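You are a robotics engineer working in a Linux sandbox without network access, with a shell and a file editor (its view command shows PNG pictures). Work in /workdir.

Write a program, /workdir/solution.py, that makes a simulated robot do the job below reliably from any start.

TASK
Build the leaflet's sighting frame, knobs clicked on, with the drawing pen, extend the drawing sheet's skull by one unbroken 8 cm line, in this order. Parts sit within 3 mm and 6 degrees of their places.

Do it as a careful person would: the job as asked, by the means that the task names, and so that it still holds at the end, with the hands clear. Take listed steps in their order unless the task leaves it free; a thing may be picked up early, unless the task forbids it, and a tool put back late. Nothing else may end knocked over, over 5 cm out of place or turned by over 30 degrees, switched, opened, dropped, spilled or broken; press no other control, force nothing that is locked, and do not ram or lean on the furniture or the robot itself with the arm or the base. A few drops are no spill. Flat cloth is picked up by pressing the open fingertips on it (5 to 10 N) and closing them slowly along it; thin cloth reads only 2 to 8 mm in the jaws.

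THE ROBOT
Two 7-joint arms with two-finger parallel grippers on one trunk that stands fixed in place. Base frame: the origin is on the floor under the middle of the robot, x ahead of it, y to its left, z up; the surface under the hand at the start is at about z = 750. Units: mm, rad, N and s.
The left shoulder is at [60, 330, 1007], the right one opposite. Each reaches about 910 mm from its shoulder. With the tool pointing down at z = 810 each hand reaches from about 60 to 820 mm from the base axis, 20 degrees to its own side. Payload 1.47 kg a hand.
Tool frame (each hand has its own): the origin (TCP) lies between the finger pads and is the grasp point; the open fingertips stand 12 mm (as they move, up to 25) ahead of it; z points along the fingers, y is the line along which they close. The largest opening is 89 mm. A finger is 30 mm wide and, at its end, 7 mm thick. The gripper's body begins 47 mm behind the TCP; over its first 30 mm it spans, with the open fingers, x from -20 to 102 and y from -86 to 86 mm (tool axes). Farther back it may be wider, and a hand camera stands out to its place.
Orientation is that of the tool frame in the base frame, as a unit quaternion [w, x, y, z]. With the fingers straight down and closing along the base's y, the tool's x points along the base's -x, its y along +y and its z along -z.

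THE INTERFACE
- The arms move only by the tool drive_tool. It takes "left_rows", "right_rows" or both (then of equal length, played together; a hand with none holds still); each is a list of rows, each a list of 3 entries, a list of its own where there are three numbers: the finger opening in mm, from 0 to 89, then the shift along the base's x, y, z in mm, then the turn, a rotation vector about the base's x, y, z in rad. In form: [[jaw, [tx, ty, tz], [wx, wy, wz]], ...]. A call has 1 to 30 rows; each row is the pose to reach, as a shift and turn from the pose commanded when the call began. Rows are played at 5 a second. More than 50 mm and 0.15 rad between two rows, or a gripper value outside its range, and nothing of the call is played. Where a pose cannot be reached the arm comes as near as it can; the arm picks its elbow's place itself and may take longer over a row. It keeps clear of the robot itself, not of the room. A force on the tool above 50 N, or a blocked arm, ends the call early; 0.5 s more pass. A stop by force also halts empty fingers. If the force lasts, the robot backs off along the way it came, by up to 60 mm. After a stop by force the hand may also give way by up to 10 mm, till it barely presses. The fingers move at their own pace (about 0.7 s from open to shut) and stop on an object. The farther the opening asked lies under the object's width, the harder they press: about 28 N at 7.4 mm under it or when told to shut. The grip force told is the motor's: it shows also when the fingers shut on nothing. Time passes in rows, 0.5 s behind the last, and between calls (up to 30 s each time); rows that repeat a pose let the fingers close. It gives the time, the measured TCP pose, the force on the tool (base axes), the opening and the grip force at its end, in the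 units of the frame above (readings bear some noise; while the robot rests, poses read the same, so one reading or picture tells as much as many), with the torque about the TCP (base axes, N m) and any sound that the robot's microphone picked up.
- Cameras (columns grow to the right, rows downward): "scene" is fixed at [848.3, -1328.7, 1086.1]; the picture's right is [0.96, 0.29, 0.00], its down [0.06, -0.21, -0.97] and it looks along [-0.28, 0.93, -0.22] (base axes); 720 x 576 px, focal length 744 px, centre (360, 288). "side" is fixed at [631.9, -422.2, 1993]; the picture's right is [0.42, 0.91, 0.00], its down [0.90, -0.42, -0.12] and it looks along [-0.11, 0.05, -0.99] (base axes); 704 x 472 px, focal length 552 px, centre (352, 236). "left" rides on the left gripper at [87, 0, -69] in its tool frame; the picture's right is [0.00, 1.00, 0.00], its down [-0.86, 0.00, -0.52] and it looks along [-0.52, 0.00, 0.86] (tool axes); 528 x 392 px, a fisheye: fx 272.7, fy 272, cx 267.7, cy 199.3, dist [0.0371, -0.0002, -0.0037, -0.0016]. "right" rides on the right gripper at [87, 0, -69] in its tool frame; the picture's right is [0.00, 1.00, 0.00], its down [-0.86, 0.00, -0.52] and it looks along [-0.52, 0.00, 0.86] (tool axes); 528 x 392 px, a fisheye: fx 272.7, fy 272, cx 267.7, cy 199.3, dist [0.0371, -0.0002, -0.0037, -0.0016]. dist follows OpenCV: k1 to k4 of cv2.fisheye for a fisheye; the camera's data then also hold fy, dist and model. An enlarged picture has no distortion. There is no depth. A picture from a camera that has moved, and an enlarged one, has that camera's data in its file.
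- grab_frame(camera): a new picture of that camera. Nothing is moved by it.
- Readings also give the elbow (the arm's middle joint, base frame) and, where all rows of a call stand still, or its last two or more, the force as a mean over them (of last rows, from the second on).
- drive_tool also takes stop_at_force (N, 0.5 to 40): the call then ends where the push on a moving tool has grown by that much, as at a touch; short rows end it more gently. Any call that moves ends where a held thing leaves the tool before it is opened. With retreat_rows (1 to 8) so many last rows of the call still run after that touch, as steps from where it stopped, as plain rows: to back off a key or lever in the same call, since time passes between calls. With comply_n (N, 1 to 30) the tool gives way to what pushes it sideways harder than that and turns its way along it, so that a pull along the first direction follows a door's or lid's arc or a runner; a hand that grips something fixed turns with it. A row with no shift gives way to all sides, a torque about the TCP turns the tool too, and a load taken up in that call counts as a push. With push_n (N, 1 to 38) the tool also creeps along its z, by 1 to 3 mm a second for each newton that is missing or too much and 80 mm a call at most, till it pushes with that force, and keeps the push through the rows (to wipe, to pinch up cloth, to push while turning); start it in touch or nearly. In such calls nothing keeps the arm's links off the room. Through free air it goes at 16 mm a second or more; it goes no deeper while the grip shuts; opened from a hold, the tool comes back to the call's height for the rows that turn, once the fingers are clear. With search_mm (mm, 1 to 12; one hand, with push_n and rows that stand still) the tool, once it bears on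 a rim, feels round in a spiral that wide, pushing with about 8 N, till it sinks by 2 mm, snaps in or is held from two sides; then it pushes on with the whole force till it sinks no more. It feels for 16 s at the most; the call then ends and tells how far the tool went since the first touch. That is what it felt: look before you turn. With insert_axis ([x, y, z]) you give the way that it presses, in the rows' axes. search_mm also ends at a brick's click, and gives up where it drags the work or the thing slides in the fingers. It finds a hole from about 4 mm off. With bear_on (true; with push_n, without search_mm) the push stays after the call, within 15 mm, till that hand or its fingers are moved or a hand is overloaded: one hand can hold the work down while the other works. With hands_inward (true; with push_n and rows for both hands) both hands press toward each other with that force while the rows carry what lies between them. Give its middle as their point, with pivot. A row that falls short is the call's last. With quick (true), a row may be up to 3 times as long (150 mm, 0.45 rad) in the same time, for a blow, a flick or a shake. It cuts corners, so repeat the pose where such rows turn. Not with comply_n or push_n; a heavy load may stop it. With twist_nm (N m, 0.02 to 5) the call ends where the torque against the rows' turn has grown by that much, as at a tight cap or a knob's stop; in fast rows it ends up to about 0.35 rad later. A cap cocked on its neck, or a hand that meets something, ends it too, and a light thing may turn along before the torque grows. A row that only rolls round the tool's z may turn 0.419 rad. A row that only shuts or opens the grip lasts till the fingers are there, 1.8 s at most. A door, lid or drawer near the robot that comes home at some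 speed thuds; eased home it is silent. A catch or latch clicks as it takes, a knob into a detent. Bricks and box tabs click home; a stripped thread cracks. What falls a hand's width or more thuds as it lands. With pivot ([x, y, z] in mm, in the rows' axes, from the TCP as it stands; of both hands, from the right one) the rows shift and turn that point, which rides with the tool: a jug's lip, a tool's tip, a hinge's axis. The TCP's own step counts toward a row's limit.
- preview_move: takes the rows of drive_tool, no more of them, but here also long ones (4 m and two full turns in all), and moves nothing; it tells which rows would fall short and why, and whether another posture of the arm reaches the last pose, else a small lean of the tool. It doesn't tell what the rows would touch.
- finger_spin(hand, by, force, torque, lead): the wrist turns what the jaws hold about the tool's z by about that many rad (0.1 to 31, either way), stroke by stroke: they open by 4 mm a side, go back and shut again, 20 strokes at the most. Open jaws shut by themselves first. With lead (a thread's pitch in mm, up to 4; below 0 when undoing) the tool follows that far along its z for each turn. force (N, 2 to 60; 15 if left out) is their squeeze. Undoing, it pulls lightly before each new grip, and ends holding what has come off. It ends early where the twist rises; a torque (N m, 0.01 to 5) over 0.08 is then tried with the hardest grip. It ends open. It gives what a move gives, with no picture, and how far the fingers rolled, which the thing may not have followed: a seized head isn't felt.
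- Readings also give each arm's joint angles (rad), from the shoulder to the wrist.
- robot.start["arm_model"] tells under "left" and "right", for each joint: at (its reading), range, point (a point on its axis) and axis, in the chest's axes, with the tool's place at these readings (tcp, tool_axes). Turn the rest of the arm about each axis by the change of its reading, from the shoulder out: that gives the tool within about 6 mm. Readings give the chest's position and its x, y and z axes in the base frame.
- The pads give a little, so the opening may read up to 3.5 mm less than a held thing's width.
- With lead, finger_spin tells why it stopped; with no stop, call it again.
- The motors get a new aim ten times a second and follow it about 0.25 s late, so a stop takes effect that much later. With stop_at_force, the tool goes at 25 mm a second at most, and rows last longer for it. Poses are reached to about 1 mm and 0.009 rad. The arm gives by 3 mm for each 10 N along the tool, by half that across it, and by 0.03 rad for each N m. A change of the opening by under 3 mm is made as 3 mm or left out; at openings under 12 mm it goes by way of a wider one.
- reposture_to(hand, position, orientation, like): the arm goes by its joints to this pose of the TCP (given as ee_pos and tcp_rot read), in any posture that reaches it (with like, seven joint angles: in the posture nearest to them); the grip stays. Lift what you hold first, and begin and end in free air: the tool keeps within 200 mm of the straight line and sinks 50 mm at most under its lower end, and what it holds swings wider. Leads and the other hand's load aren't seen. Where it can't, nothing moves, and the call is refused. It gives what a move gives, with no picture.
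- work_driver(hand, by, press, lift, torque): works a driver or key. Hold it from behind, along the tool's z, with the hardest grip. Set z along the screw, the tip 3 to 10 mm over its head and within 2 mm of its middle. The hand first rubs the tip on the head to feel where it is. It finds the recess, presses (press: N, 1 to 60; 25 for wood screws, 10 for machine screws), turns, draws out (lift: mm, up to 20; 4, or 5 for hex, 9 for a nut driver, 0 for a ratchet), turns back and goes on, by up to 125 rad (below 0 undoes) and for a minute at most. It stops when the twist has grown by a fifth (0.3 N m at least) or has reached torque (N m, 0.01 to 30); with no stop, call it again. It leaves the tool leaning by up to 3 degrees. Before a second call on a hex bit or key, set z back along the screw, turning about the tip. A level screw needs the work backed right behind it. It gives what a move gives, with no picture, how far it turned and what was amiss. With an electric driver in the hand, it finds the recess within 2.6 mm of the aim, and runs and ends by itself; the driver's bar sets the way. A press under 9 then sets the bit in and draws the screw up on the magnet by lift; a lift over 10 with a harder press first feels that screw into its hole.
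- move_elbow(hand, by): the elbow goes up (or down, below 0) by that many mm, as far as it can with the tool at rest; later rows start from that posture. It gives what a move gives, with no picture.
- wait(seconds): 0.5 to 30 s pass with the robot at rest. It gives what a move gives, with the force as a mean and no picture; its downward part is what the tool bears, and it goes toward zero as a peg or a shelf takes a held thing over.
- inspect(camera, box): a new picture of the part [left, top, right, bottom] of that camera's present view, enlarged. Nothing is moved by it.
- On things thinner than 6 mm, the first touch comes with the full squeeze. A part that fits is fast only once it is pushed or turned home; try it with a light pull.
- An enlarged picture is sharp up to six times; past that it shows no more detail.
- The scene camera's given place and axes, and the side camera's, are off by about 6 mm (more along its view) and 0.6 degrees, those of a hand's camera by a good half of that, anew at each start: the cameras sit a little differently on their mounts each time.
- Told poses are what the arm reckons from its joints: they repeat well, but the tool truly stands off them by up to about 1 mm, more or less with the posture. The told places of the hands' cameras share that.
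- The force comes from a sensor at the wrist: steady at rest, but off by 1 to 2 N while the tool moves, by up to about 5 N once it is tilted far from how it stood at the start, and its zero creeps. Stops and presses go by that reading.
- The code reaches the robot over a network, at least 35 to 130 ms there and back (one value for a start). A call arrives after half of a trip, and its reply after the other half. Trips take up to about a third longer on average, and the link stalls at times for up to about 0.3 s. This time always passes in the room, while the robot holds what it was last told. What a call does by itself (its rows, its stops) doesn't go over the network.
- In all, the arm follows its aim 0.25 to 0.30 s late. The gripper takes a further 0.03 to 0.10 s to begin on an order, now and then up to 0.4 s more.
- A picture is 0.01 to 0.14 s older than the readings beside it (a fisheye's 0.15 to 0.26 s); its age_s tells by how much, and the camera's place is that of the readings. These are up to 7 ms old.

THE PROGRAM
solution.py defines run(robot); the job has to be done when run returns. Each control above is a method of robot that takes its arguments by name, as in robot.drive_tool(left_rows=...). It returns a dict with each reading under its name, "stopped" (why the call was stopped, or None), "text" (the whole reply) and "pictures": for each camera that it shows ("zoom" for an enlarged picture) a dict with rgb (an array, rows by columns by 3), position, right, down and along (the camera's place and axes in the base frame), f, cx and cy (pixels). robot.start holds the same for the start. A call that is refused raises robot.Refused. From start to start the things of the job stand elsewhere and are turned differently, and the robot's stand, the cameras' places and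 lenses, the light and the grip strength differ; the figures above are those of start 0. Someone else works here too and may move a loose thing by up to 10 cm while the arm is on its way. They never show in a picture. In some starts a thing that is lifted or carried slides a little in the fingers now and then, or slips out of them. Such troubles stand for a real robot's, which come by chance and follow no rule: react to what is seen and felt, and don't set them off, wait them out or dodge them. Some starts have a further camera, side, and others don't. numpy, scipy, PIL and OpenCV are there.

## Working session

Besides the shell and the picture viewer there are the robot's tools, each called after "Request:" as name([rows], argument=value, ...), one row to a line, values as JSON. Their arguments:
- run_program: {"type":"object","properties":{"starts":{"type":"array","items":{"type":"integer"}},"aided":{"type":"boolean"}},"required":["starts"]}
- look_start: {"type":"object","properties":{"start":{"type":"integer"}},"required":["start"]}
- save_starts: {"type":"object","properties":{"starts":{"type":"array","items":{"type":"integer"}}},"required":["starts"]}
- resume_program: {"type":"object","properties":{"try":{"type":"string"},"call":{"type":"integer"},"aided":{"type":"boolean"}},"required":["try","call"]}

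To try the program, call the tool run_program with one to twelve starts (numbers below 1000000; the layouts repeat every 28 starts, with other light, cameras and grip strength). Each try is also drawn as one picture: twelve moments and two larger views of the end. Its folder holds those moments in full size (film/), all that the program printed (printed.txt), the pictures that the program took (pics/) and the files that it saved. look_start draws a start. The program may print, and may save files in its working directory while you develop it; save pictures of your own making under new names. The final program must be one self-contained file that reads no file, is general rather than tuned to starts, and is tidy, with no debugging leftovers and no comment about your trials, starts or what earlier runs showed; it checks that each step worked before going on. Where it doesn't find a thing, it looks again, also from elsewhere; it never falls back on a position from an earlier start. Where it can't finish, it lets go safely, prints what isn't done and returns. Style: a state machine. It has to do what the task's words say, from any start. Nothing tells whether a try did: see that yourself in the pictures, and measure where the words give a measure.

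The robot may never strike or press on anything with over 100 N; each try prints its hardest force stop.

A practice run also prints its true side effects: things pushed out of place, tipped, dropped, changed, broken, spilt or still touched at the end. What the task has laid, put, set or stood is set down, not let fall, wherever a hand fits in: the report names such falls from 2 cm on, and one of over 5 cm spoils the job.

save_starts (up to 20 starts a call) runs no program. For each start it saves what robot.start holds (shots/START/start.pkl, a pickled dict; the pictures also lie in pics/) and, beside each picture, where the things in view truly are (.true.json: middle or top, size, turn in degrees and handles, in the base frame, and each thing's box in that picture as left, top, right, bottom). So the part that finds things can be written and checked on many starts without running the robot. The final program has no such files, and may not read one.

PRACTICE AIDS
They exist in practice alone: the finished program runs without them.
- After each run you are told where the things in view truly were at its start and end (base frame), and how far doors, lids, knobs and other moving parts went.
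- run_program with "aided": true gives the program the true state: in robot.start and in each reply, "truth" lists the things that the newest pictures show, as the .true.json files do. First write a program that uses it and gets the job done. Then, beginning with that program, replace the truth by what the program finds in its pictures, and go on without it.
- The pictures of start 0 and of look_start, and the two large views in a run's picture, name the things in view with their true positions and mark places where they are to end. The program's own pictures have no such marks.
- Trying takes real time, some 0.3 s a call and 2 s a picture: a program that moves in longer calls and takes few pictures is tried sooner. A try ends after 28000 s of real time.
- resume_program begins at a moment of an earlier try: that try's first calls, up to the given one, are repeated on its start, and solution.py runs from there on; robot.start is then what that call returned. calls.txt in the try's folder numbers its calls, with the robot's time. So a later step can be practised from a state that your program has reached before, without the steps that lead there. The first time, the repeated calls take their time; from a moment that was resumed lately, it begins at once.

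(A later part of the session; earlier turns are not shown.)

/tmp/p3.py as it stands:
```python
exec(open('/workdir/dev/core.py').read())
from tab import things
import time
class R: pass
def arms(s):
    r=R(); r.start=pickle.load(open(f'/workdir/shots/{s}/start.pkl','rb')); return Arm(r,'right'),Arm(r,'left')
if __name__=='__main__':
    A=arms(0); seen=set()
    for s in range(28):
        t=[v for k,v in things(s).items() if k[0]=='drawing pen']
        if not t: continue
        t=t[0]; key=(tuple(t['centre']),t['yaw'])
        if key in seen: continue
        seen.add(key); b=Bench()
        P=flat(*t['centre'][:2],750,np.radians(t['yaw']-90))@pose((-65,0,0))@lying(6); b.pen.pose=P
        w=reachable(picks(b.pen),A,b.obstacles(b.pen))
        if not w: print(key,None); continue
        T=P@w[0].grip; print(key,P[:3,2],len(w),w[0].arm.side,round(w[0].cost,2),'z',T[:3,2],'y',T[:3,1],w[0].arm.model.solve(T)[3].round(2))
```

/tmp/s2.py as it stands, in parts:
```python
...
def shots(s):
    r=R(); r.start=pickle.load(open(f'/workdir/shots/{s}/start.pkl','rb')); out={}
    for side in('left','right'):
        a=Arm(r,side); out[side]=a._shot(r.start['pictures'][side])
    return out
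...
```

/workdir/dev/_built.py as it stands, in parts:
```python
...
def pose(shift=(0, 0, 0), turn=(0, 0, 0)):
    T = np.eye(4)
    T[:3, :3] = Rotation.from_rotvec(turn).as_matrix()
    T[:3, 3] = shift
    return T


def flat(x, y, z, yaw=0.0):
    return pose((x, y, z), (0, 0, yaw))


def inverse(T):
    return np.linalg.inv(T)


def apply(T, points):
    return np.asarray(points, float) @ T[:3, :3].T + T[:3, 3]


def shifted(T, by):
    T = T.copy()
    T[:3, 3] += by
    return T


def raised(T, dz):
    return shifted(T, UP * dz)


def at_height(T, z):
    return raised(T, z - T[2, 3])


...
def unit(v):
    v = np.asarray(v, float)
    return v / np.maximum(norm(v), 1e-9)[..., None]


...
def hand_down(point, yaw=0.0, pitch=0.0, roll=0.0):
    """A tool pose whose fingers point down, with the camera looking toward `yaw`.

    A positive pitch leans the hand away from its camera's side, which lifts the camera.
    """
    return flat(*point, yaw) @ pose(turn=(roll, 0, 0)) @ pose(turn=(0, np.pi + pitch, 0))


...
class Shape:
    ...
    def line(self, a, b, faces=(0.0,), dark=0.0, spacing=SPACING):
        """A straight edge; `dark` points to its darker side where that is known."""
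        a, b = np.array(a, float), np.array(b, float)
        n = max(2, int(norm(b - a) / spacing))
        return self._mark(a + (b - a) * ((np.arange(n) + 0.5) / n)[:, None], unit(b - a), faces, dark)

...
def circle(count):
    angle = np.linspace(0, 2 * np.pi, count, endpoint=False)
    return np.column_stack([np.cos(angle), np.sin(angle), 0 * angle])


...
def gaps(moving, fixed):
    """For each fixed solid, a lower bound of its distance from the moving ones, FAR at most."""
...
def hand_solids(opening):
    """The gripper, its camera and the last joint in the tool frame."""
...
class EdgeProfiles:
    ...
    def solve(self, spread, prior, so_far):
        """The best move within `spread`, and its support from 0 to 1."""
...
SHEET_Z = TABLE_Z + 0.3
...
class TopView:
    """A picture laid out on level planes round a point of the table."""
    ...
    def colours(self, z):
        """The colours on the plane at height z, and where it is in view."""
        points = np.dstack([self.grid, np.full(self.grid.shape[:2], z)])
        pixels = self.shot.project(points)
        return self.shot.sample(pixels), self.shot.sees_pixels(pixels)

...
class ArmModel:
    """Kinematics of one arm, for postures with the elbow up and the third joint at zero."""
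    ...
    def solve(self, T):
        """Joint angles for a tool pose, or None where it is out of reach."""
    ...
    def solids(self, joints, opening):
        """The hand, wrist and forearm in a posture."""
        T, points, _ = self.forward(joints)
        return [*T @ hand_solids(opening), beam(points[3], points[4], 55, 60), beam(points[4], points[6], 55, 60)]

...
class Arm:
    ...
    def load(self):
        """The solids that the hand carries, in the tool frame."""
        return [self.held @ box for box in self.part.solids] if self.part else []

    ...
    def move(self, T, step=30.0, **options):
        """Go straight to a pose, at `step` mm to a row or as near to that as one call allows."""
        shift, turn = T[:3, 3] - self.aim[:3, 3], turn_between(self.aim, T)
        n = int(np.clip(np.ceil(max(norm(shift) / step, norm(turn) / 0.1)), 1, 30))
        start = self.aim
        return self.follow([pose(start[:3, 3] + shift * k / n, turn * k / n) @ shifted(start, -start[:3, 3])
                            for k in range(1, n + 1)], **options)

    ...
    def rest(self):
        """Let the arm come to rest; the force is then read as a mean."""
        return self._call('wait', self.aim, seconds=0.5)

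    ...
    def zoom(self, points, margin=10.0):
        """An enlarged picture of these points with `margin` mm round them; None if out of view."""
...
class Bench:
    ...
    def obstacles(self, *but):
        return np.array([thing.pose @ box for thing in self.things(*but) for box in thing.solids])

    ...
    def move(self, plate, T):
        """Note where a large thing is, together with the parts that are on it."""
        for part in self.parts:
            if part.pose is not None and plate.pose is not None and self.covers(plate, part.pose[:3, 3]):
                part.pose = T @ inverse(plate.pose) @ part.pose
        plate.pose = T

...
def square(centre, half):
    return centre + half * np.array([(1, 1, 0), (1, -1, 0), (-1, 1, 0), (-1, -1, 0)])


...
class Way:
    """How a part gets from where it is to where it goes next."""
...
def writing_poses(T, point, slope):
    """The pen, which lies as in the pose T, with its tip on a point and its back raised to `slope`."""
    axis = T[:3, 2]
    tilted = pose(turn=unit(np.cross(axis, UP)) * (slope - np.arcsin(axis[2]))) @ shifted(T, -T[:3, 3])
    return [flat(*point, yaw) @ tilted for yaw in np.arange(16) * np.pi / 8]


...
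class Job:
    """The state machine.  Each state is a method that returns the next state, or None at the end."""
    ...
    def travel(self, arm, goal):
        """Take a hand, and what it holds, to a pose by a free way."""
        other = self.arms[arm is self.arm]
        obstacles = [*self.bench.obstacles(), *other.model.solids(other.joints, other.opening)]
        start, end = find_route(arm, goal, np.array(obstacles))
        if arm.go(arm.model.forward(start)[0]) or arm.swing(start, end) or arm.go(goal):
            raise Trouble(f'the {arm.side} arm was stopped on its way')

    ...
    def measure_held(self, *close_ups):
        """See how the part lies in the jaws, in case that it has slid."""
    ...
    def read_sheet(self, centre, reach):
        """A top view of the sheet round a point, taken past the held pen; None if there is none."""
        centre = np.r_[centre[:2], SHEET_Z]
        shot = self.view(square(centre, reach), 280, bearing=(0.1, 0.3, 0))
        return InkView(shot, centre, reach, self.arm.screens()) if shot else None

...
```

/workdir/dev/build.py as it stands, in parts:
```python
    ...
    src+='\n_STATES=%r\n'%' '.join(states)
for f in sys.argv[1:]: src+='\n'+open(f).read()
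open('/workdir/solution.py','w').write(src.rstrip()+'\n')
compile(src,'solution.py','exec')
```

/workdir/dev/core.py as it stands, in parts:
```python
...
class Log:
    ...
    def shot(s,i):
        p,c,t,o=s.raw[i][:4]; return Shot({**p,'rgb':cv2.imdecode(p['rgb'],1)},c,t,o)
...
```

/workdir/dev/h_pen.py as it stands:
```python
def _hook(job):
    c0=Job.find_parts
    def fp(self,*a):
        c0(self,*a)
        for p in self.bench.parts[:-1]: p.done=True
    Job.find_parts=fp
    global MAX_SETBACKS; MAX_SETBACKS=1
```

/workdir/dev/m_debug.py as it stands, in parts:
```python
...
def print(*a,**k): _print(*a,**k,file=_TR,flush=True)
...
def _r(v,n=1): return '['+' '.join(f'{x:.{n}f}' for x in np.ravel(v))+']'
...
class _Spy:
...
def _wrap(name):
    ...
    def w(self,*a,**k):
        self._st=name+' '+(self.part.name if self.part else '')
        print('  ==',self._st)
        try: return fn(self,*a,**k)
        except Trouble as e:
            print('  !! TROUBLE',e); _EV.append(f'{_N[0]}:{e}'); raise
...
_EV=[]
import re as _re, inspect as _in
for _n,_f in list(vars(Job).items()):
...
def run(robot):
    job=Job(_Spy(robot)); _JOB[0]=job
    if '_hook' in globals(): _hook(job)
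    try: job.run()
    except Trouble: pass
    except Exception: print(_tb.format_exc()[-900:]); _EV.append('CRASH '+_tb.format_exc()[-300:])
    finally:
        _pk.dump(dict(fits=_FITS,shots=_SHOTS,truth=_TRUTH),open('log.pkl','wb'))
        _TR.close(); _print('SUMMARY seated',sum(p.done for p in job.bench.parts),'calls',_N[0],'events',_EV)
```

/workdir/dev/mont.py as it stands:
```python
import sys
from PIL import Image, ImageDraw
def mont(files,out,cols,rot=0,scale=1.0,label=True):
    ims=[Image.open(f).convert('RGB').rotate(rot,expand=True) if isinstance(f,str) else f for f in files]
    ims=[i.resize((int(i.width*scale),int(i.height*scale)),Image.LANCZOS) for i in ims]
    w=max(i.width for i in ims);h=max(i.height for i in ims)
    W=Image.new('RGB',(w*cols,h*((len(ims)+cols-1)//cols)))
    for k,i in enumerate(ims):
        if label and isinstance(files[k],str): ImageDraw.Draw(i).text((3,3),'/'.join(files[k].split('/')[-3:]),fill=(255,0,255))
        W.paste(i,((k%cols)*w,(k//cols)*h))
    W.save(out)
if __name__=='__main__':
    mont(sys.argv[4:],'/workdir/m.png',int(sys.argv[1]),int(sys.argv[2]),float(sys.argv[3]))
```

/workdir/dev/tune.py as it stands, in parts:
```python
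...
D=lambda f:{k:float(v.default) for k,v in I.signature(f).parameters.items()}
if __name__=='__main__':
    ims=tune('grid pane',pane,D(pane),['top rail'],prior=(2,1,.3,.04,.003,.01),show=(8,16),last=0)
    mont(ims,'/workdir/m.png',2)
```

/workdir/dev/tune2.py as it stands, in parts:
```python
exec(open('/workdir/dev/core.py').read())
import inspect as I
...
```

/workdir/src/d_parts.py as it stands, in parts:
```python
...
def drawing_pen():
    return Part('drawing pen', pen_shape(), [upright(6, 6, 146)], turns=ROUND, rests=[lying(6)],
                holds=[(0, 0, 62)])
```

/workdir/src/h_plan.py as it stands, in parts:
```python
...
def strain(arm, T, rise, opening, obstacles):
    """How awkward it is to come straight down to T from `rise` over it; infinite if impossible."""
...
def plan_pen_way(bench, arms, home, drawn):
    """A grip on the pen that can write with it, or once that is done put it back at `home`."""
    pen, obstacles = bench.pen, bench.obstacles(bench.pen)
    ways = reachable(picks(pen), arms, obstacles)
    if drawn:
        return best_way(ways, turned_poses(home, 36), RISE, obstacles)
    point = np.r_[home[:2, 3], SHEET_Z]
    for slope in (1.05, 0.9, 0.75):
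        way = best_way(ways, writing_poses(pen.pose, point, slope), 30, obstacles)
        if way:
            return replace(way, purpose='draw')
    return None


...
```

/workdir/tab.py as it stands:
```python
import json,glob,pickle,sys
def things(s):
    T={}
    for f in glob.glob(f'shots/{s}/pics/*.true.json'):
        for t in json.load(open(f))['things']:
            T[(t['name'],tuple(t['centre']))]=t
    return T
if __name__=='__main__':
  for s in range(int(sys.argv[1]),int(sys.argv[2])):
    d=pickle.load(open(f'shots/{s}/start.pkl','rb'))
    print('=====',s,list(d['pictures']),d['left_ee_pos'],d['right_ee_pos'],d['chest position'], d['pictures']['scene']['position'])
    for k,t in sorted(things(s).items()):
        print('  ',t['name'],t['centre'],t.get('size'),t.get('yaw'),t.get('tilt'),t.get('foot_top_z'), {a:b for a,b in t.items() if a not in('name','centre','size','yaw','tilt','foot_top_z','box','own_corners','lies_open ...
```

```bash
cd /workdir && export OMP_NUM_THREADS=1 OPENBLAS_NUM_THREADS=1; cat > dev/top.py <<'E'
# top.py run x y reach px_per_mm shots...  -> rectified top views (x up, y left)
exec(open('/workdir/dev/core.py').read())
def top(shot,x,y,reach,k,marks=()):
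    v=TopView(shot,(x,y),reach,1/k); c,seen=v.colours(SHEET_Z)
    c=np.clip((c/np.percentile(c[seen].mean(1),80)-0.45)/0.6,0,1)*255
    im=np.ascontiguousarray(c.transpose(1,0,2)[::-1,::-1].astype(np.uint8)); n=v.half
    px=lambda X,Y:(int(round(n-(Y-y)*k)),int(round(n-(X-x)*k)))
    for X in range(int(x-reach)//20*20,int(x+reach)+1,20):
        cv2.putText(im,str(X),(0,px(X,0)[1]),0,.35,(255,0,0)); cv2.line(im,(0,px(X,0)[1]),(30,px(X,0)[1]),(255,0,0))
    for Y in range(int(y-reach)//20*20,int(y+reach)+1,20):
        cv2.putText(im,str(Y),(px(0,Y)[0],10),0,.35,(255,0,0)); cv2.line(im,(px(0,Y)[0],0),(px(0,Y)[0],20),(255,0,0))
    for m in marks: cv2.circle(im,px(*m[:2]),2,(0,160,0),1)
    return Image.fromarray(im)
if __name__=='__main__':
    L=Log(sys.argv[1]); x,y,r,k=map(float,sys.argv[2:6])
    mont([top(L.shot(int(i)),x,y,r,k) for i in sys.argv[6:]],'/workdir/m.png',2)
E
python dev/top.py 021 770 -90 80 4 13 15
```

```text
(no output)
```

View /workdir/m.png

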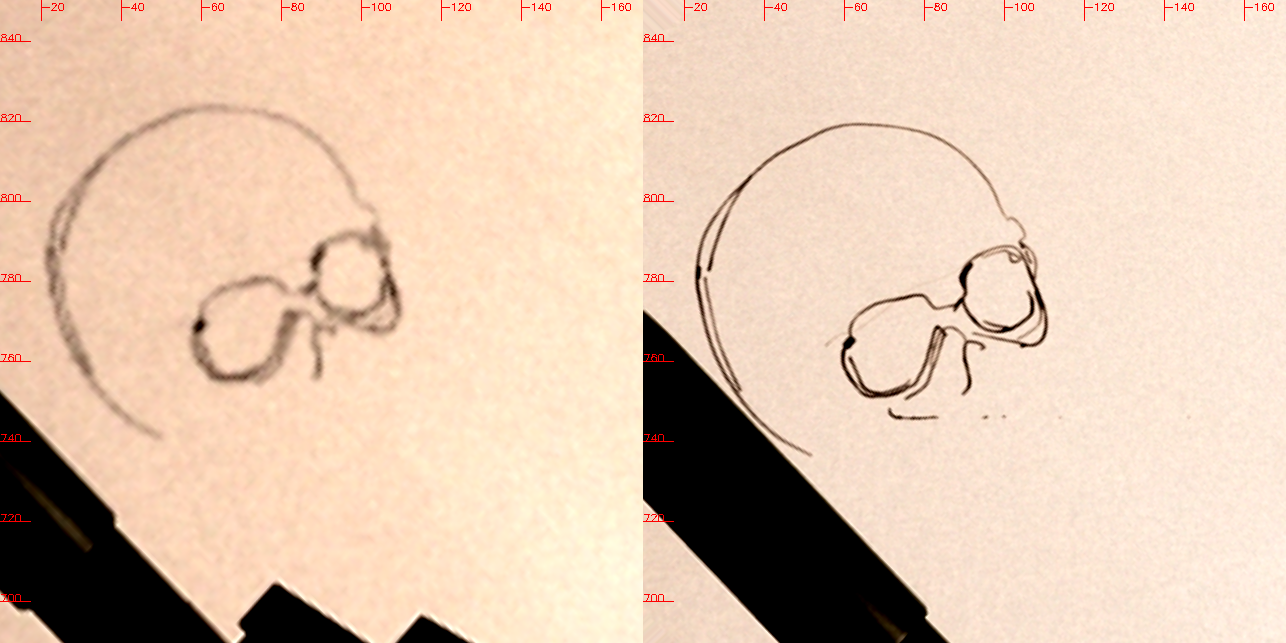

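```bash
cd /workdir && export OMP_NUM_THREADS=1 OPENBLAS_NUM_THREADS=1
python - <<'E'
import re
p='/workdir/dev/m_debug.py'; s=open(p).read()
s=s.replace("""        print('  ==',self._st)
""","""        print('  ==',self._st,'@%d'%_N[0]); _SNAPS.setdefault(_N[0],[]).append(_snap(self,name))
""")
s=s.replace("_EV=[]\n","""_EV=[]; _SNAPS={}; _START=[None]
def _things(job): b=job.bench; return [b.board,b.base,b.leaflet,*b.parts]
def _strip(r): return {k:({c:{a:b for a,b in p.items() if a!='rgb'} for c,p in v.items()} if k=='pictures' else v) for k,v in r.items() if k not in('text','truth')}
def _plain(job,v):
    if isinstance(v,Thing): return ('@thing',_things(job).index(v))
    if isinstance(v,Arm): return ('@arm',v.side)
    if isinstance(v,Way): return ('@way',{k:_plain(job,x) for k,x in vars(v).items()})
    if isinstance(v,list): return [_plain(job,x) for x in v]
    return v
def _rich(job,v):
    if isinstance(v,tuple) and v and isinstance(v[0],str) and v[0].startswith('@'):
        if v[0]=='@thing': return _things(job)[v[1]]
        if v[0]=='@arm': return job._arms[v[1]]
        return Way(**{k:_rich(job,x) for k,x in v[1].items()})
    if isinstance(v,list): return [_rich(job,x) for x in v]
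    return v
def _snap(job,state):
    return _pk.dumps(dict(state=state,job={k:_plain(job,v) for k,v in vars(job).items() if k not in('robot','bench','_arms') and not isinstance(v,TopView)},
        things=[{k:v for k,v in vars(t).items() if k in('pose','done','last_seen')} for t in _things(job)],
        arms={a.side:{k:(_strip(v) if k=='reply' else _plain(job,v)) for k,v in vars(a).items() if k not in('robot','model','lens')} for a in job.arms}))
def _restore(job,d):
    job._arms={a.side:a for a in job.arms}
    for t,v in zip(_things(job),d['things']): vars(t).update(v)
    for side,v in d['arms'].items(): vars(job._arms[side]).update({k:_rich(job,x) for k,x in v.items()})
    vars(job).update({k:_rich(job,v) for k,v in d['job'].items()})
    first=Job.calibrate
    def once(self):
        Job.calibrate=first; return getattr(self,globals().get('_GOTO') or d['state'])
    Job.calibrate=once
""")
s=s.replace("""    job=Job(_Spy(robot)); _JOB[0]=job
""","""    spy=_Spy(robot)
    if '_RESUME' in globals():
        import base64; spy.start,d,_N[0]=_pk.loads(base64.b64decode(_RESUME))
    _START[0]=_strip(spy.start); job=Job(spy); _JOB[0]=job
    if '_RESUME' in globals(): _restore(job,_pk.loads(d))
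""")
s=s.replace("truth=_TRUTH)","truth=_TRUTH,snaps=_SNAPS,start=_START[0])")
open(p,'w').write(s)
p='/workdir/dev/build.py'; s=open(p).read()
s=s.replace("for f in sys.argv[1:]: src+='\\n'+open(f).read()","""for f in sys.argv[1:]:
    if f[0]=='@':
        import pickle,base64,os
        run,call,*goto=f[1:].split(':'); dd=f'/workdir/runs/{run}'; dd=dd if os.path.isdir(dd) else sorted(glob.glob(dd+'*'))[0]
        d=pickle.load(open(dd+'/log.pkl','rb')); snap=d['snaps'][int(call)][0]
        src+='\\n_RESUME=%r\\n_GOTO=%r\\n'%(base64.b64encode(pickle.dumps((d['start'],snap,int(call)))),goto and goto[0]); print('resume',os.path.basename(dd),call,pickle.loads(snap)['state'])
    else: src+='\\n'+open(f).read()""")
open(p,'w').write(s)
E
cat dev/build.py; cat > /tmp/p4.py <<'E'
exec(open('/tmp/p3.py').read().split("if __name__")[0])
A=arms(0); print(A[0].model.limits.T)
ArmModel.margin=lambda self,j:min((j-self.limits[:,0]).min(),(self.limits[:,1]-j).min(),j[3]-0.6)
for cx,cy in ((700,-54),(750,-54),(700,-204),(750,-254)):
  for a in A:
    for tilt in (1.2,1.57):
      row=[]
      for yaw in (-0.5,0,0.3):
        T=hand_down((cx-20,cy+70,835),yaw,tilt); q=a.model.solve(T)
        row.append('None' if q is None else str(q[[1,3,4,5,6]].round(1)))
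      print(cx,cy,a.side,tilt,*row)
E
python /tmp/p4.py
```

```text
import glob,sys,re
src=''.join(open(f).read() for f in sorted(glob.glob('/workdir/src/*.py')))
if sys.argv[1:]:
    states=sorted(set(re.findall(r'(?:return|else|state =) self\.(\w+)(?=\s|$)',src,re.M)))
    src+='\n_STATES=%r\n'%' '.join(states)
for f in sys.argv[1:]:
    if f[0]=='@':
        import pickle,base64,os
        run,call,*goto=f[1:].split(':'); dd=f'/workdir/runs/{run}'; dd=dd if os.path.isdir(dd) else sorted(glob.glob(dd+'*'))[0]
        d=pickle.load(open(dd+'/log.pkl','rb')); snap=d['snaps'][int(call)][0]
        src+='\n_RESUME=%r\n_GOTO=%r\n'%(base64.b64encode(pickle.dumps((d['start'],snap,int(call)))),goto and goto[0]); print('resume',os.path.basename(dd),call,pickle.loads(snap)['state'])
    else: src+='\n'+open(f).read()
open('/workdir/solution.py','w').write(src.rstrip()+'\n')
compile(src,'solution.py','exec')
[[-3.054 -2.025 -3.054 -0.052 -3.054 -1.658 -3.054]
 [ 3.054  2.059  3.054  3.159  3.054  3.107  3.054]]
700 -54 right 1.2 None None None
700 -54 right 1.57 None None None
700 -54 left 1.2 None None None
700 -54 left 1.57 None None None
750 -54 right 1.2 None None None
750 -54 right 1.57 None None None
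750 -54 left 1.2 None None None
750 -54 left 1.57 None None None
700 -204 right 1.2 None None None
700 -204 right 1.57 None None None
700 -204 left 1.2 None None None
700 -204 left 1.57 None None None
750 -254 right 1.2 None None None
750 -254 right 1.57 None None None
750 -254 left 1.2 None None None
750 -254 left 1.57 None None None
```

```bash
cd /workdir && export OMP_NUM_THREADS=1 OPENBLAS_NUM_THREADS=1; sed -i 's/,yaw,tilt)/,yaw+np.pi,tilt)/' /tmp/p4.py; python /tmp/p4.py
```

```text
[[-3.054 -2.025 -3.054 -0.052 -3.054 -1.658 -3.054]
 [ 3.054  2.059  3.054  3.159  3.054  3.107  3.054]]
700 -54 right 1.2 [ 0.9  1.4 -1.5  1.1  2.2] [ 0.7  1.7 -2.1  0.7  2.5] [ 0.9  1.8  0.4 -0.8 -0.2]
700 -54 right 1.57 [ 1.1  1.3 -1.7  1.4  2.4] [ 0.8  1.8 -2.4  1.2  2.8] [ 1.2  1.6  0.4 -1.3 -0.1]
700 -54 left 1.2 [ 0.9  2.  -0.1 -0.9  0. ] [ 0.7  1.8 -2.2  0.7  2.6] [ 0.7  1.7 -1.8  0.9  2.4]
700 -54 left 1.57 [ 1.2  1.7 -0.1 -1.3  0. ] [ 0.8  1.9 -2.4  1.2  2.8] [ 0.9  1.7 -2.   1.3  2.6]
750 -54 right 1.2 [ 1.   1.2 -1.5  1.1  2.1] [ 0.8  1.5 -2.1  0.6  2.4] [ 1.   1.6  0.4 -0.7 -0.2]
750 -54 right 1.57 [ 1.2  1.1 -1.8  1.4  2.3] [ 0.9  1.6 -2.4  1.1  2.7] [ 1.3  1.4  0.3 -1.1 -0.1]
750 -54 left 1.2 [ 1.   1.8 -0.1 -0.8  0.1] [ 0.8  1.6 -2.2  0.6  2.5] [ 0.9  1.5 -1.8  0.9  2.3]
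750 -54 left 1.57 [ 1.3  1.5 -0.1 -1.2  0. ] [ 0.9  1.7 -2.5  1.1  2.8] [ 1.   1.5 -2.   1.2  2.6]
700 -204 right 1.2 [ 0.7  1.9 -1.8  1.   2.5] [ 0.5  2.  -2.5  0.7  2.8] [ 0.8  2.1  0.  -1.  -0. ]
700 -204 right 1.57 [ 0.8  1.8 -2.   1.4  2.7] [ 0.7  2.1 -2.7  1.2  3. ] [ 1.1  1.9  0.  -1.5 -0. ]
700 -204 left 1.2 [ 1.   1.5  0.4 -0.7 -0.2] [ 0.9  1.4 -1.8  0.7  2.3] [ 1.1  1.1 -1.5  1.   2.1]
700 -204 left 1.57 [ 1.3  1.3  0.3 -1.1 -0.1] [ 1.1  1.4 -2.2  1.1  2.6] [ 1.3  1.  -1.8  1.3  2.3]
750 -254 right 1.2 [ 0.7  1.8 -1.9  0.9  2.4] [ 0.9  1.9  0.4 -0.9 -0.1] [ 0.9  2.  -0.2 -0.9  0.1]
750 -254 right 1.57 [ 0.9  1.8 -2.1  1.3  2.7] [ 1.2  1.7  0.4 -1.3 -0.1] [ 1.2  1.8 -0.1 -1.3  0. ]
750 -254 left 1.2 [ 1.3  1.   0.7 -0.4 -0.5] [ 1.2  0.8 -1.6  0.7  1.9] None
750 -254 left 1.57 None [ 1.4  0.8 -2.1  1.   2.3] None
```

```bash
cd /workdir && export OMP_NUM_THREADS=1 OPENBLAS_NUM_THREADS=1; sed -i 's/holds=\[(0, 0, 62)\]/holds=[(0, 0, 84)]/' src/d_parts.py; sed -i 's/for slope in (1.05, 0.9, 0.75)/for slope in (1.57, 1.45, 1.3)/' src/h_plan.py
cat > dev/h_x1.py <<'E'
def _xdraw(self):
    arm,obs=self.arm,self.bench.obstacles()
    def inhand(tag):
        self.measure_held(); print('DBG',tag,'held',_r(arm.held[:3,3]),_r(arm.held[:3,2],3),'tip',_r((arm.tool@arm.held)[:3,3]))
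    for k,(x,slope,depth,off,step) in enumerate([(725,1.57,1.5,0,3),(713,1.57,3,0,3),(701,1.57,2,.45,3),(680,1.35,2,0,3)]):
        start=np.array([x,-50,SHEET_Z]); way=np.array([0,-82.,0])
        grip=inverse(arm.held)
        tool=hand_down((0,0,0),np.pi-off,slope); T=shifted(tool@arm.held,start-(tool@arm.held)[:3,3])
        print('DBG strain',strain(arm,T@grip,30,12,obs),strain(arm,shifted(T,way)@grip,30,12,obs))
        if k==0: self.travel(arm,raised(T@grip,25))
        else: arm.move(raised(T@grip,25),10)
        inhand('before')
        goal=shifted(arm.aim,start-(arm.aim@arm.held)[:3,3])
        arm.move(raised(goal,5),10); arm.rest(); free=arm.force
        arm.move(raised(goal,-8),1,stop_at_force=1); arm.rest()
        print('DBG touch',(arm.force-free).round(1),'tip',_r((arm.tool@arm.held)[:3,3]))
        z0=arm.tool[2,3]+(arm.force-free)[2]/1.4
        goal=at_height(goal,z0-depth); arm.move(goal); arm.rest()
        print('DBG press',(arm.force-free).round(1)); inhand('pressed')
        arm.move(shifted(goal,way),step); arm.rest()
        print('DBG end',(arm.force-free).round(1)); inhand('after')
        arm.move(raised(arm.aim,25),6)
        arm.zoom(square(np.array([760,-80,750.]),70))
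    self.line=np.array([720,-50,750.]),np.array([720,-130,750.])
    self.read_sheet(np.array([740,-90,750.]),80)
    return None
Job.draw=_xdraw
E
python dev/build.py dev/m_debug.py dev/h_pen.py dev/h_x1.py
```

```text
(no output)
```

Request:
run_program(starts=[2])

```text
start 2: the program ran to its end; ended at 129 s after 79 calls; force stops 0; side effects: none; picture: runs/022_start2/film.png
truly, at the start (base frame, mm): frame base middle [448.0, -197.0, 761.0], turned 3.0 degrees; grooved post middle [480.0, 87.0, 836.0], turned -96.0 degrees; grooved post middle [472.0, 12.0, 836.0], turned -96.0 degrees; bottom rail middle [359.0, 244.0, 778.0], turned -96.0 degrees; grid pane middle [491.0, 226.0, 806.0], turned -96.0 degrees; top rail middle [423.0, 228.0, 780.0], turned -96.0 degrees; sight rod middle [413.0, 78.0, 790.0], turned -96.0 degrees; sight sleeve middle [407.0, 13.0, 788.0], turned -96.0 degrees; peep sight middle [329.0, 137.0, 792.0], turned -96.0 degrees; post knob middle [338.0, 76.0, 778.0], turned -96.0 degrees; post knob middle [314.0, -154.0, 760.0], turned 81.0 degrees; drawing pen middle [747.0, -25.0, 756.0], turned -173.0 degrees; drawing sheet middle [750.0, -154.0, 750.0], its own corners [[602.0, 51.0, 750.0], [600.0, -360.0, 758.0], [898.0, -360.0, 754.0], [898.0, 60.0, 754.0]], 100% lying open; frame board middle [405.0, 149.0, 764.0], turned -96.0 degrees; brown wrapping paper middle [724.0, 303.0, 752.0], its own corners [[603.0, 415.0, 750.0], [658.0, 191.0, 752.0], [850.0, 179.0, 753.0], [790.0, 484.0, 756.0]], 100% lying open; buff packing paper middle [759.0, 308.0, 752.0], its own corners [[639.0, 474.0, 756.0], [644.0, 161.0, 760.0], [874.0, 154.0, 761.0], [879.0, 474.0, 756.0]], 100% lying open
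truly, at the end (base frame, mm): frame base middle [448.0, -197.0, 761.0], turned 3.0 degrees; grooved post middle [480.0, 87.0, 836.0], turned -96.0 degrees; grooved post middle [472.0, 12.0, 836.0], turned -96.0 degrees; bottom rail middle [359.0, 244.0, 778.0], turned -96.0 degrees; grid pane middle [491.0, 226.0, 806.0], turned -96.0 degrees; top rail middle [423.0, 228.0, 780.0], turned -96.0 degrees; sight rod middle [413.0, 78.0, 790.0], turned -96.0 degrees; sight sleeve middle [407.0, 13.0, 788.0], turned -96.0 degrees; peep sight middle [329.0, 137.0, 792.0], turned -96.0 degrees; post knob middle [338.0, 76.0, 778.0], turned -96.0 degrees; post knob middle [314.0, -154.0, 760.0], turned 81.0 degrees; drawing pen middle [383.0, 169.0, 1061.0], turned 102.0 degrees; drawing sheet middle [751.0, -153.0, 750.0], its own corners [[605.0, 52.0, 750.0], [600.0, -358.0, 758.0], [898.0, -361.0, 754.0], [901.0, 59.0, 754.0]], 100% lying open; pen cap middle [440.0, 171.0, 1077.0], turned 102.0 degrees; frame board middle [405.0, 149.0, 764.0], turned -96.0 degrees; frame leaflet middle [418.0, -531.0, 883.0], turned -87.0 degrees
SUMMARY seated 10 calls 79 events []
```

```bash
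cd /workdir && export OMP_NUM_THREADS=1 OPENBLAS_NUM_THREADS=1; dev/pl 022 '== grasp' | grep -v 'wait r'; python - <<'E'
exec(open('/workdir/dev/core.py').read())
L=Log('022')
print([(i,r[4]) for i,r in enumerate(L.raw)][11:])
E
```

```text
 == grasp drawing pen @52
 54 t87 drive l n1 j20 [-0.1 -0.1 -29.9] -> [744.6 -1.8 821.5] F[-0.2 -0.6 -0.3] w19.5 g0 
 55 t90 drive l n4 j20 [0.0 0.0 -40.0] {sf: 4} -> [745.3 -1.7 780.4] F[-0.5 -0.5 0.2] w19.5 g0 
 57 t92 drive l n3 j0 [0.0 0.0 30.0] -> [744.6 -1.1 809.9] F[-0.4 -0.6 -0.4] w11.7 g28 
 == use drawing pen @57
 == read_sketch drawing pen @57
DBG strain inf inf
Setback: there is no free way for the left arm
 == recover drawing pen @62
 63 t102 drive l n7 j0 [0.0 0.0 64.5] -> [762.9 -29.3 999.9] F[-0.3 -0.6 -0.3] w11.7 g28 
 == survey drawing pen @63
 fit#30 board s=0.78/0.8 d=[0.1 0.2 -0.3] r=[-0 -0 -3] at=[404.6 149.3 749.7]
 fit#31 board s=0.41/0.8 d=[1.0 3.7 -0.0] r=[0 0 -10] at=[309.1 154.5 750.0]
 fit#32 board s=0.51/0.8 d=[0.2 -0.2 -0.1] r=[0 -0 -3] at=[374.2 152.3 749.9]
 fit#33 board s=0.55/0.8 d=[-2.5 -0.8 -0.4] r=[-0 -0 0] at=[406.8 173.0 749.6]
 fit#34 board s=0.78/0.8 d=[0.1 0.2 -0.1] r=[-0 -0 -2] at=[404.6 149.3 749.9]
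 fit#35 base s=0.69/1.0 d=[0.1 -0.1 -0.0] r=[0 -0 1] at=[448.0 -198.5 750.0]
 fit#36 base s=0.20/1.0 d=[2.7 -0.5 0.1] r=[0 -0 -40] at=[492.4 -172.0 750.1]
 fit#37 base s=0.29/1.0 d=[1.4 -0.3 0.1] r=[0 -0 -51] at=[449.2 -240.6 750.1]
 fit#38 base s=0.28/1.0 d=[5.1 3.0 -0.0] r=[-0 -0 -23] at=[426.6 -290.5 750.0]
 fit#39 base s=0.69/1.0 d=[0.1 -0.1 -0.0] r=[0 -0 1] at=[447.9 -198.5 750.0]
 fit#40 leaflet s=0.57/0.7 d=[3.1 2.5 -0.0] r=[-1 -1 -0] at=[427.5 -531.4 750.0]
 fit#41 leaflet s=0.31/0.8 d=[-1.6 -1.0 -0.0] r=[0 0 7] at=[408.0 -453.1 750.0]
 fit#42 leaflet s=0.35/0.8 d=[1.2 2.9 -0.0] r=[0 0 26] at=[412.6 -401.2 750.0]
 fit#43 leaflet s=0.30/0.8 d=[5.5 4.2 -0.0] r=[0 -0 10] at=[329.2 -444.0 750.0]
 fit#44 leaflet s=0.56/0.7 d=[-0.0 0.0 -0.0] r=[-0 -0 -0] at=[427.8 -531.4 750.0]
 == use drawing pen @79
DBG strain inf inf
Setback: there is no free way for the left arm
 == give_up drawing pen @79
Not done: drawing pen
[(11, 52), (12, 60), (13, 62), (14, 69), (15, 79)]
```

```bash
cd /workdir && export OMP_NUM_THREADS=1 OPENBLAS_NUM_THREADS=1; cat >> dev/core.py <<'E'
def job_at(run,call):
    """offline Job restored from a snapshot"""
    L=Log(run); g=globals()
    txt=open('/workdir/dev/m_debug.py').read()
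    exec(txt[txt.index('def _things(job)'):txt.index('import re as _re')],g)
    class R: start=L.d['start']; Refused=KeyError
    job=Job(R); keep=Job.calibrate; _restore(job,pickle.loads(L.d['snaps'][call][0])); Job.calibrate=keep
    return job,L
def why(arm,T,opening,bench,*but):
    q=arm.model.solve(T); out=['posture',None if q is None else q.round(2)]
    sol=list(T@hand_solids(opening)) if q is None else arm.model.solids(q,opening)
    for t in bench.things(*but):
        g=[gaps(b,[t.pose@x for x in t.solids]).min() for b in sol]
        if min(g)<15: out.append((t.name,int(np.argmin(g)),round(min(g),1)))
    return out
E
python - <<'E'
exec(open('/workdir/dev/core.py').read())
job,L=job_at('022',57); arm=job.arm
print(arm.held, job.way.end, arm.side)
for off in (0,.45,-.3):
  for slope in (1.57,1.35):
    tool=hand_down((0,0,0),np.pi-off,slope); T=shifted(tool,np.array([725,-50,750])-(tool@arm.held)[:3,3])
    print(off,slope,T[:3,3],why(arm,T,12,job.bench))
E
```

```text
[[-0.565  0.    -0.825 58.599]
 [ 0.     1.     0.    -0.   ]
 [ 0.825 -0.    -0.565 70.081]
 [ 0.     0.     0.     1.   ]] [[  0.994  -0.105   0.001 754.168]
 [  0.105   0.994   0.    -88.893]
 [ -0.001   0.      1.    750.3  ]
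 [  0.      0.      0.      1.   ]] left
0 1.57 [654.872 -50.    691.457] ['posture', array([ 0.8 ,  1.25,  0.  ,  1.49, -2.3 ,  1.3 ,  2.85]), ('table', 13, np.float64(-60.0)), ('board', 13, np.float64(-58.9)), ('base', 13, np.float64(8.8)), ('post', 13, np.float64(-16.6)), ('sight rod', 12, np.float64(10.4)), ('sight sleeve', 12, np.float64(-44.7))]
0 1.35 [643.787 -50.    708.172] ['posture', array([ 0.78,  1.06,  0.  ,  1.62, -2.23,  1.04,  2.77]), ('table', 1, np.float64(-57.6)), ('board', 13, np.float64(-60.0)), ('base', 13, np.float64(2.8)), ('post', 13, np.float64(-20.3)), ('sight rod', 12, np.float64(5.3)), ('sight sleeve', 13, np.float64(-28.3))]
0.45 1.57 [661.854 -19.497 691.457] ['posture', None, ('table', 5, np.float64(-26.3)), ('board', 3, np.float64(8.3)), ('post', 3, np.float64(12.4)), ('post', 3, np.float64(12.4)), ('sight rod', 3, np.float64(12.3))]
0.45 1.35 [651.872 -14.675 708.172] ['posture', None, ('table', 1, np.float64(-57.6)), ('board', 3, np.float64(-60.0)), ('post', 3, np.float64(-7.7)), ('post', 3, np.float64(-45.1)), ('sight rod', 3, np.float64(-6.7))]
-0.3 1.57 [658.004 -70.724 691.457] ['posture', array([ 0.89,  1.45,  0.  ,  1.09, -1.89,  1.36,  2.56]), ('table', 13, np.float64(-60.0)), ('board', 12, np.float64(-30.4)), ('base', 13, np.float64(-52.6)), ('sight sleeve', 12, np.float64(-1.4))]
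-0.3 1.35 [647.414 -74.    708.172] ['posture', array([ 0.88,  1.23,  0.  ,  1.28, -1.76,  1.16,  2.51]), ('table', 1, np.float64(-57.6)), ('board', 13, np.float64(3.5)), ('base', 3, np.float64(-60.0)), ('sight sleeve', 12, np.float64(9.1))]
```

```bash
cd /workdir && export OMP_NUM_THREADS=1 OPENBLAS_NUM_THREADS=1; cat > dev/h_x1.py <<'E'
def _xdraw(self):
    arm,obs=self.arm,self.bench.obstacles()
    def inhand(tag):
        self.measure_held(); print('DBG',tag,'held',_r(arm.held[:3,3]),_r(arm.held[:3,2],3),'tip',_r((arm.tool@arm.held)[:3,3]))
    c=self.line[0]; grip=inverse(arm.held)
    cost=lambda T:strain(arm,T@grip,30,12,obs)+strain(arm,shifted(T,[-60,-82,0])@grip,30,12,obs)+3*abs((T@grip)[0,1])
    k0=np.argmin([cost(T) for T in writing_poses(self.way.starts[0],c+[-30,20,0],1.57)])
    for k,(dx,slope,depth,off,step) in enumerate([(-30,1.57,1.5,0,3),(-40,1.57,3,0,3),(-50,1.57,2,.45,3),(-60,1.35,2,0,3)]):
        start=c+[dx,20,0]; T=writing_poses(self.way.starts[0],start,slope)[k0]
        y=(T@grip)[:3,1]; y=unit(y*(1,1,0))*-np.sign(y[1]); way=apply(flat(0,0,0,-off),82*y)
        print('DBG strain',strain(arm,T@grip,30,12,obs),strain(arm,shifted(T,way)@grip,30,12,obs),way)
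        if k==0: self.travel(arm,raised(T@grip,25))
        else: arm.move(raised(T@grip,25),10)
        inhand('before')
        goal=shifted(arm.aim,start-(arm.aim@arm.held)[:3,3])
        arm.move(raised(goal,5),10); arm.rest(); free=arm.force
        arm.move(raised(goal,-8),1,stop_at_force=1); arm.rest()
        print('DBG touch',(arm.force-free).round(1),'tip',_r((arm.tool@arm.held)[:3,3]))
        z0=arm.tool[2,3]+(arm.force-free)[2]/1.4
        goal=at_height(goal,z0-depth); arm.move(goal); arm.rest()
        print('DBG press',(arm.force-free).round(1)); inhand('pressed')
        arm.move(shifted(goal,way),step); arm.rest()
        print('DBG end',(arm.force-free).round(1)); inhand('after')
        arm.move(raised(arm.aim,25),6)
        arm.zoom(square(c,70))
    self.read_sheet(c+[-20,-20,0],80)
    return None
Job.draw=_xdraw
E
python dev/build.py dev/m_debug.py dev/h_x1.py
```

```text
(no output)
```

Request:
run_program(starts=[1])

```text
start 1: the program ran to its end; ended at 850 s after 511 calls; force stops 0; side effects: none; picture: runs/023_start1/film.png
truly, at the start (base frame, mm): frame base middle [399.0, -132.0, 761.0], turned -180.0 degrees; grooved post middle [479.0, 118.0, 836.0], turned -92.0 degrees; grooved post middle [476.0, 43.0, 836.0], turned -92.0 degrees; bottom rail middle [350.0, 268.0, 778.0], turned -92.0 degrees; grid pane middle [483.0, 258.0, 806.0], turned -92.0 degrees; top rail middle [415.0, 255.0, 780.0], turned -92.0 degrees; sight rod middle [414.0, 105.0, 790.0], turned -92.0 degrees; sight sleeve middle [411.0, 40.0, 788.0], turned -92.0 degrees; peep sight middle [326.0, 159.0, 792.0], turned -92.0 degrees; post knob middle [338.0, 98.0, 778.0], turned -92.0 degrees; post knob middle [230.0,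 -38.0, 760.0], turned -105.0 degrees; drawing pen middle [697.0, 75.0, 756.0], turned -173.0 degrees; drawing sheet middle [700.0, -54.0, 750.0], its own corners [[552.0, 151.0, 750.0], [550.0, -260.0, 758.0], [848.0, -260.0, 754.0], [848.0, 160.0, 754.0]], 100% lying open; frame board middle [402.0, 176.0, 764.0], turned -92.0 degrees; graphite pencil middle [666.0, -323.0, 754.0], turned -2.0 degrees; frame leaflet middle [350.0, -520.0, 883.0], turned -94.0 degrees
truly, at the end (base frame, mm): frame base middle [400.0, -132.0, 761.0], turned -180.0 degrees; grooved post middle [319.0, -180.0, 836.0], turned -180.0 degrees; grooved post middle [480.0, -180.0, 836.0], turned 0.0 degrees; bottom rail middle [399.0, -180.0, 782.0], turned 0.0 degrees; grid pane middle [400.0, -180.0, 844.0], turned -180.0 degrees; top rail middle [399.0, -180.0, 902.0], turned -180.0 degrees; sight rod middle [406.0, -12.0, 755.0], turned 90.0 degrees; sight sleeve middle [411.0, 40.0, 788.0], turned -92.0 degrees; peep sight middle [326.0, 159.0, 792.0], turned -92.0 degrees; post knob middle [480.0, -180.0, 917.0], turned 135.0 degrees; post knob middle [319.0, -180.0, 917.0], turned -106.0 degrees; drawing pen middle [697.0, 75.0, 756.0], turned -173.0 degrees; drawing sheet middle [700.0, -54.0, 750.0], its own corners [[552.0, 151.0, 750.0], [550.0, -260.0, 758.0], [848.0, -260.0, 754.0], [848.0, 160.0, 754.0]], 100% lying open; frame board middle [402.0, 176.0, 764.0], turned -92.0 degrees; pen cap middle [690.0, 134.0, 758.0], turned -173.0 degrees; graphite pencil middle [666.0, -323.0, 754.0], turned -2.0 degrees
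SUMMARY seated 7 calls 511 events ['268:the sight rod stops 10 mm short of its seat', '284:the sight rod slipped out of the fingers', '313:there is no way to take the sight rod', '349:there is no way to take the sight rod', '381:there is no way to take the sight rod', '414:there is no way to take the sight rod', '447:there is no way to take the sight rod', '479:there is no way to take the sight rod', '511:there is no way to take the sight rod']
```

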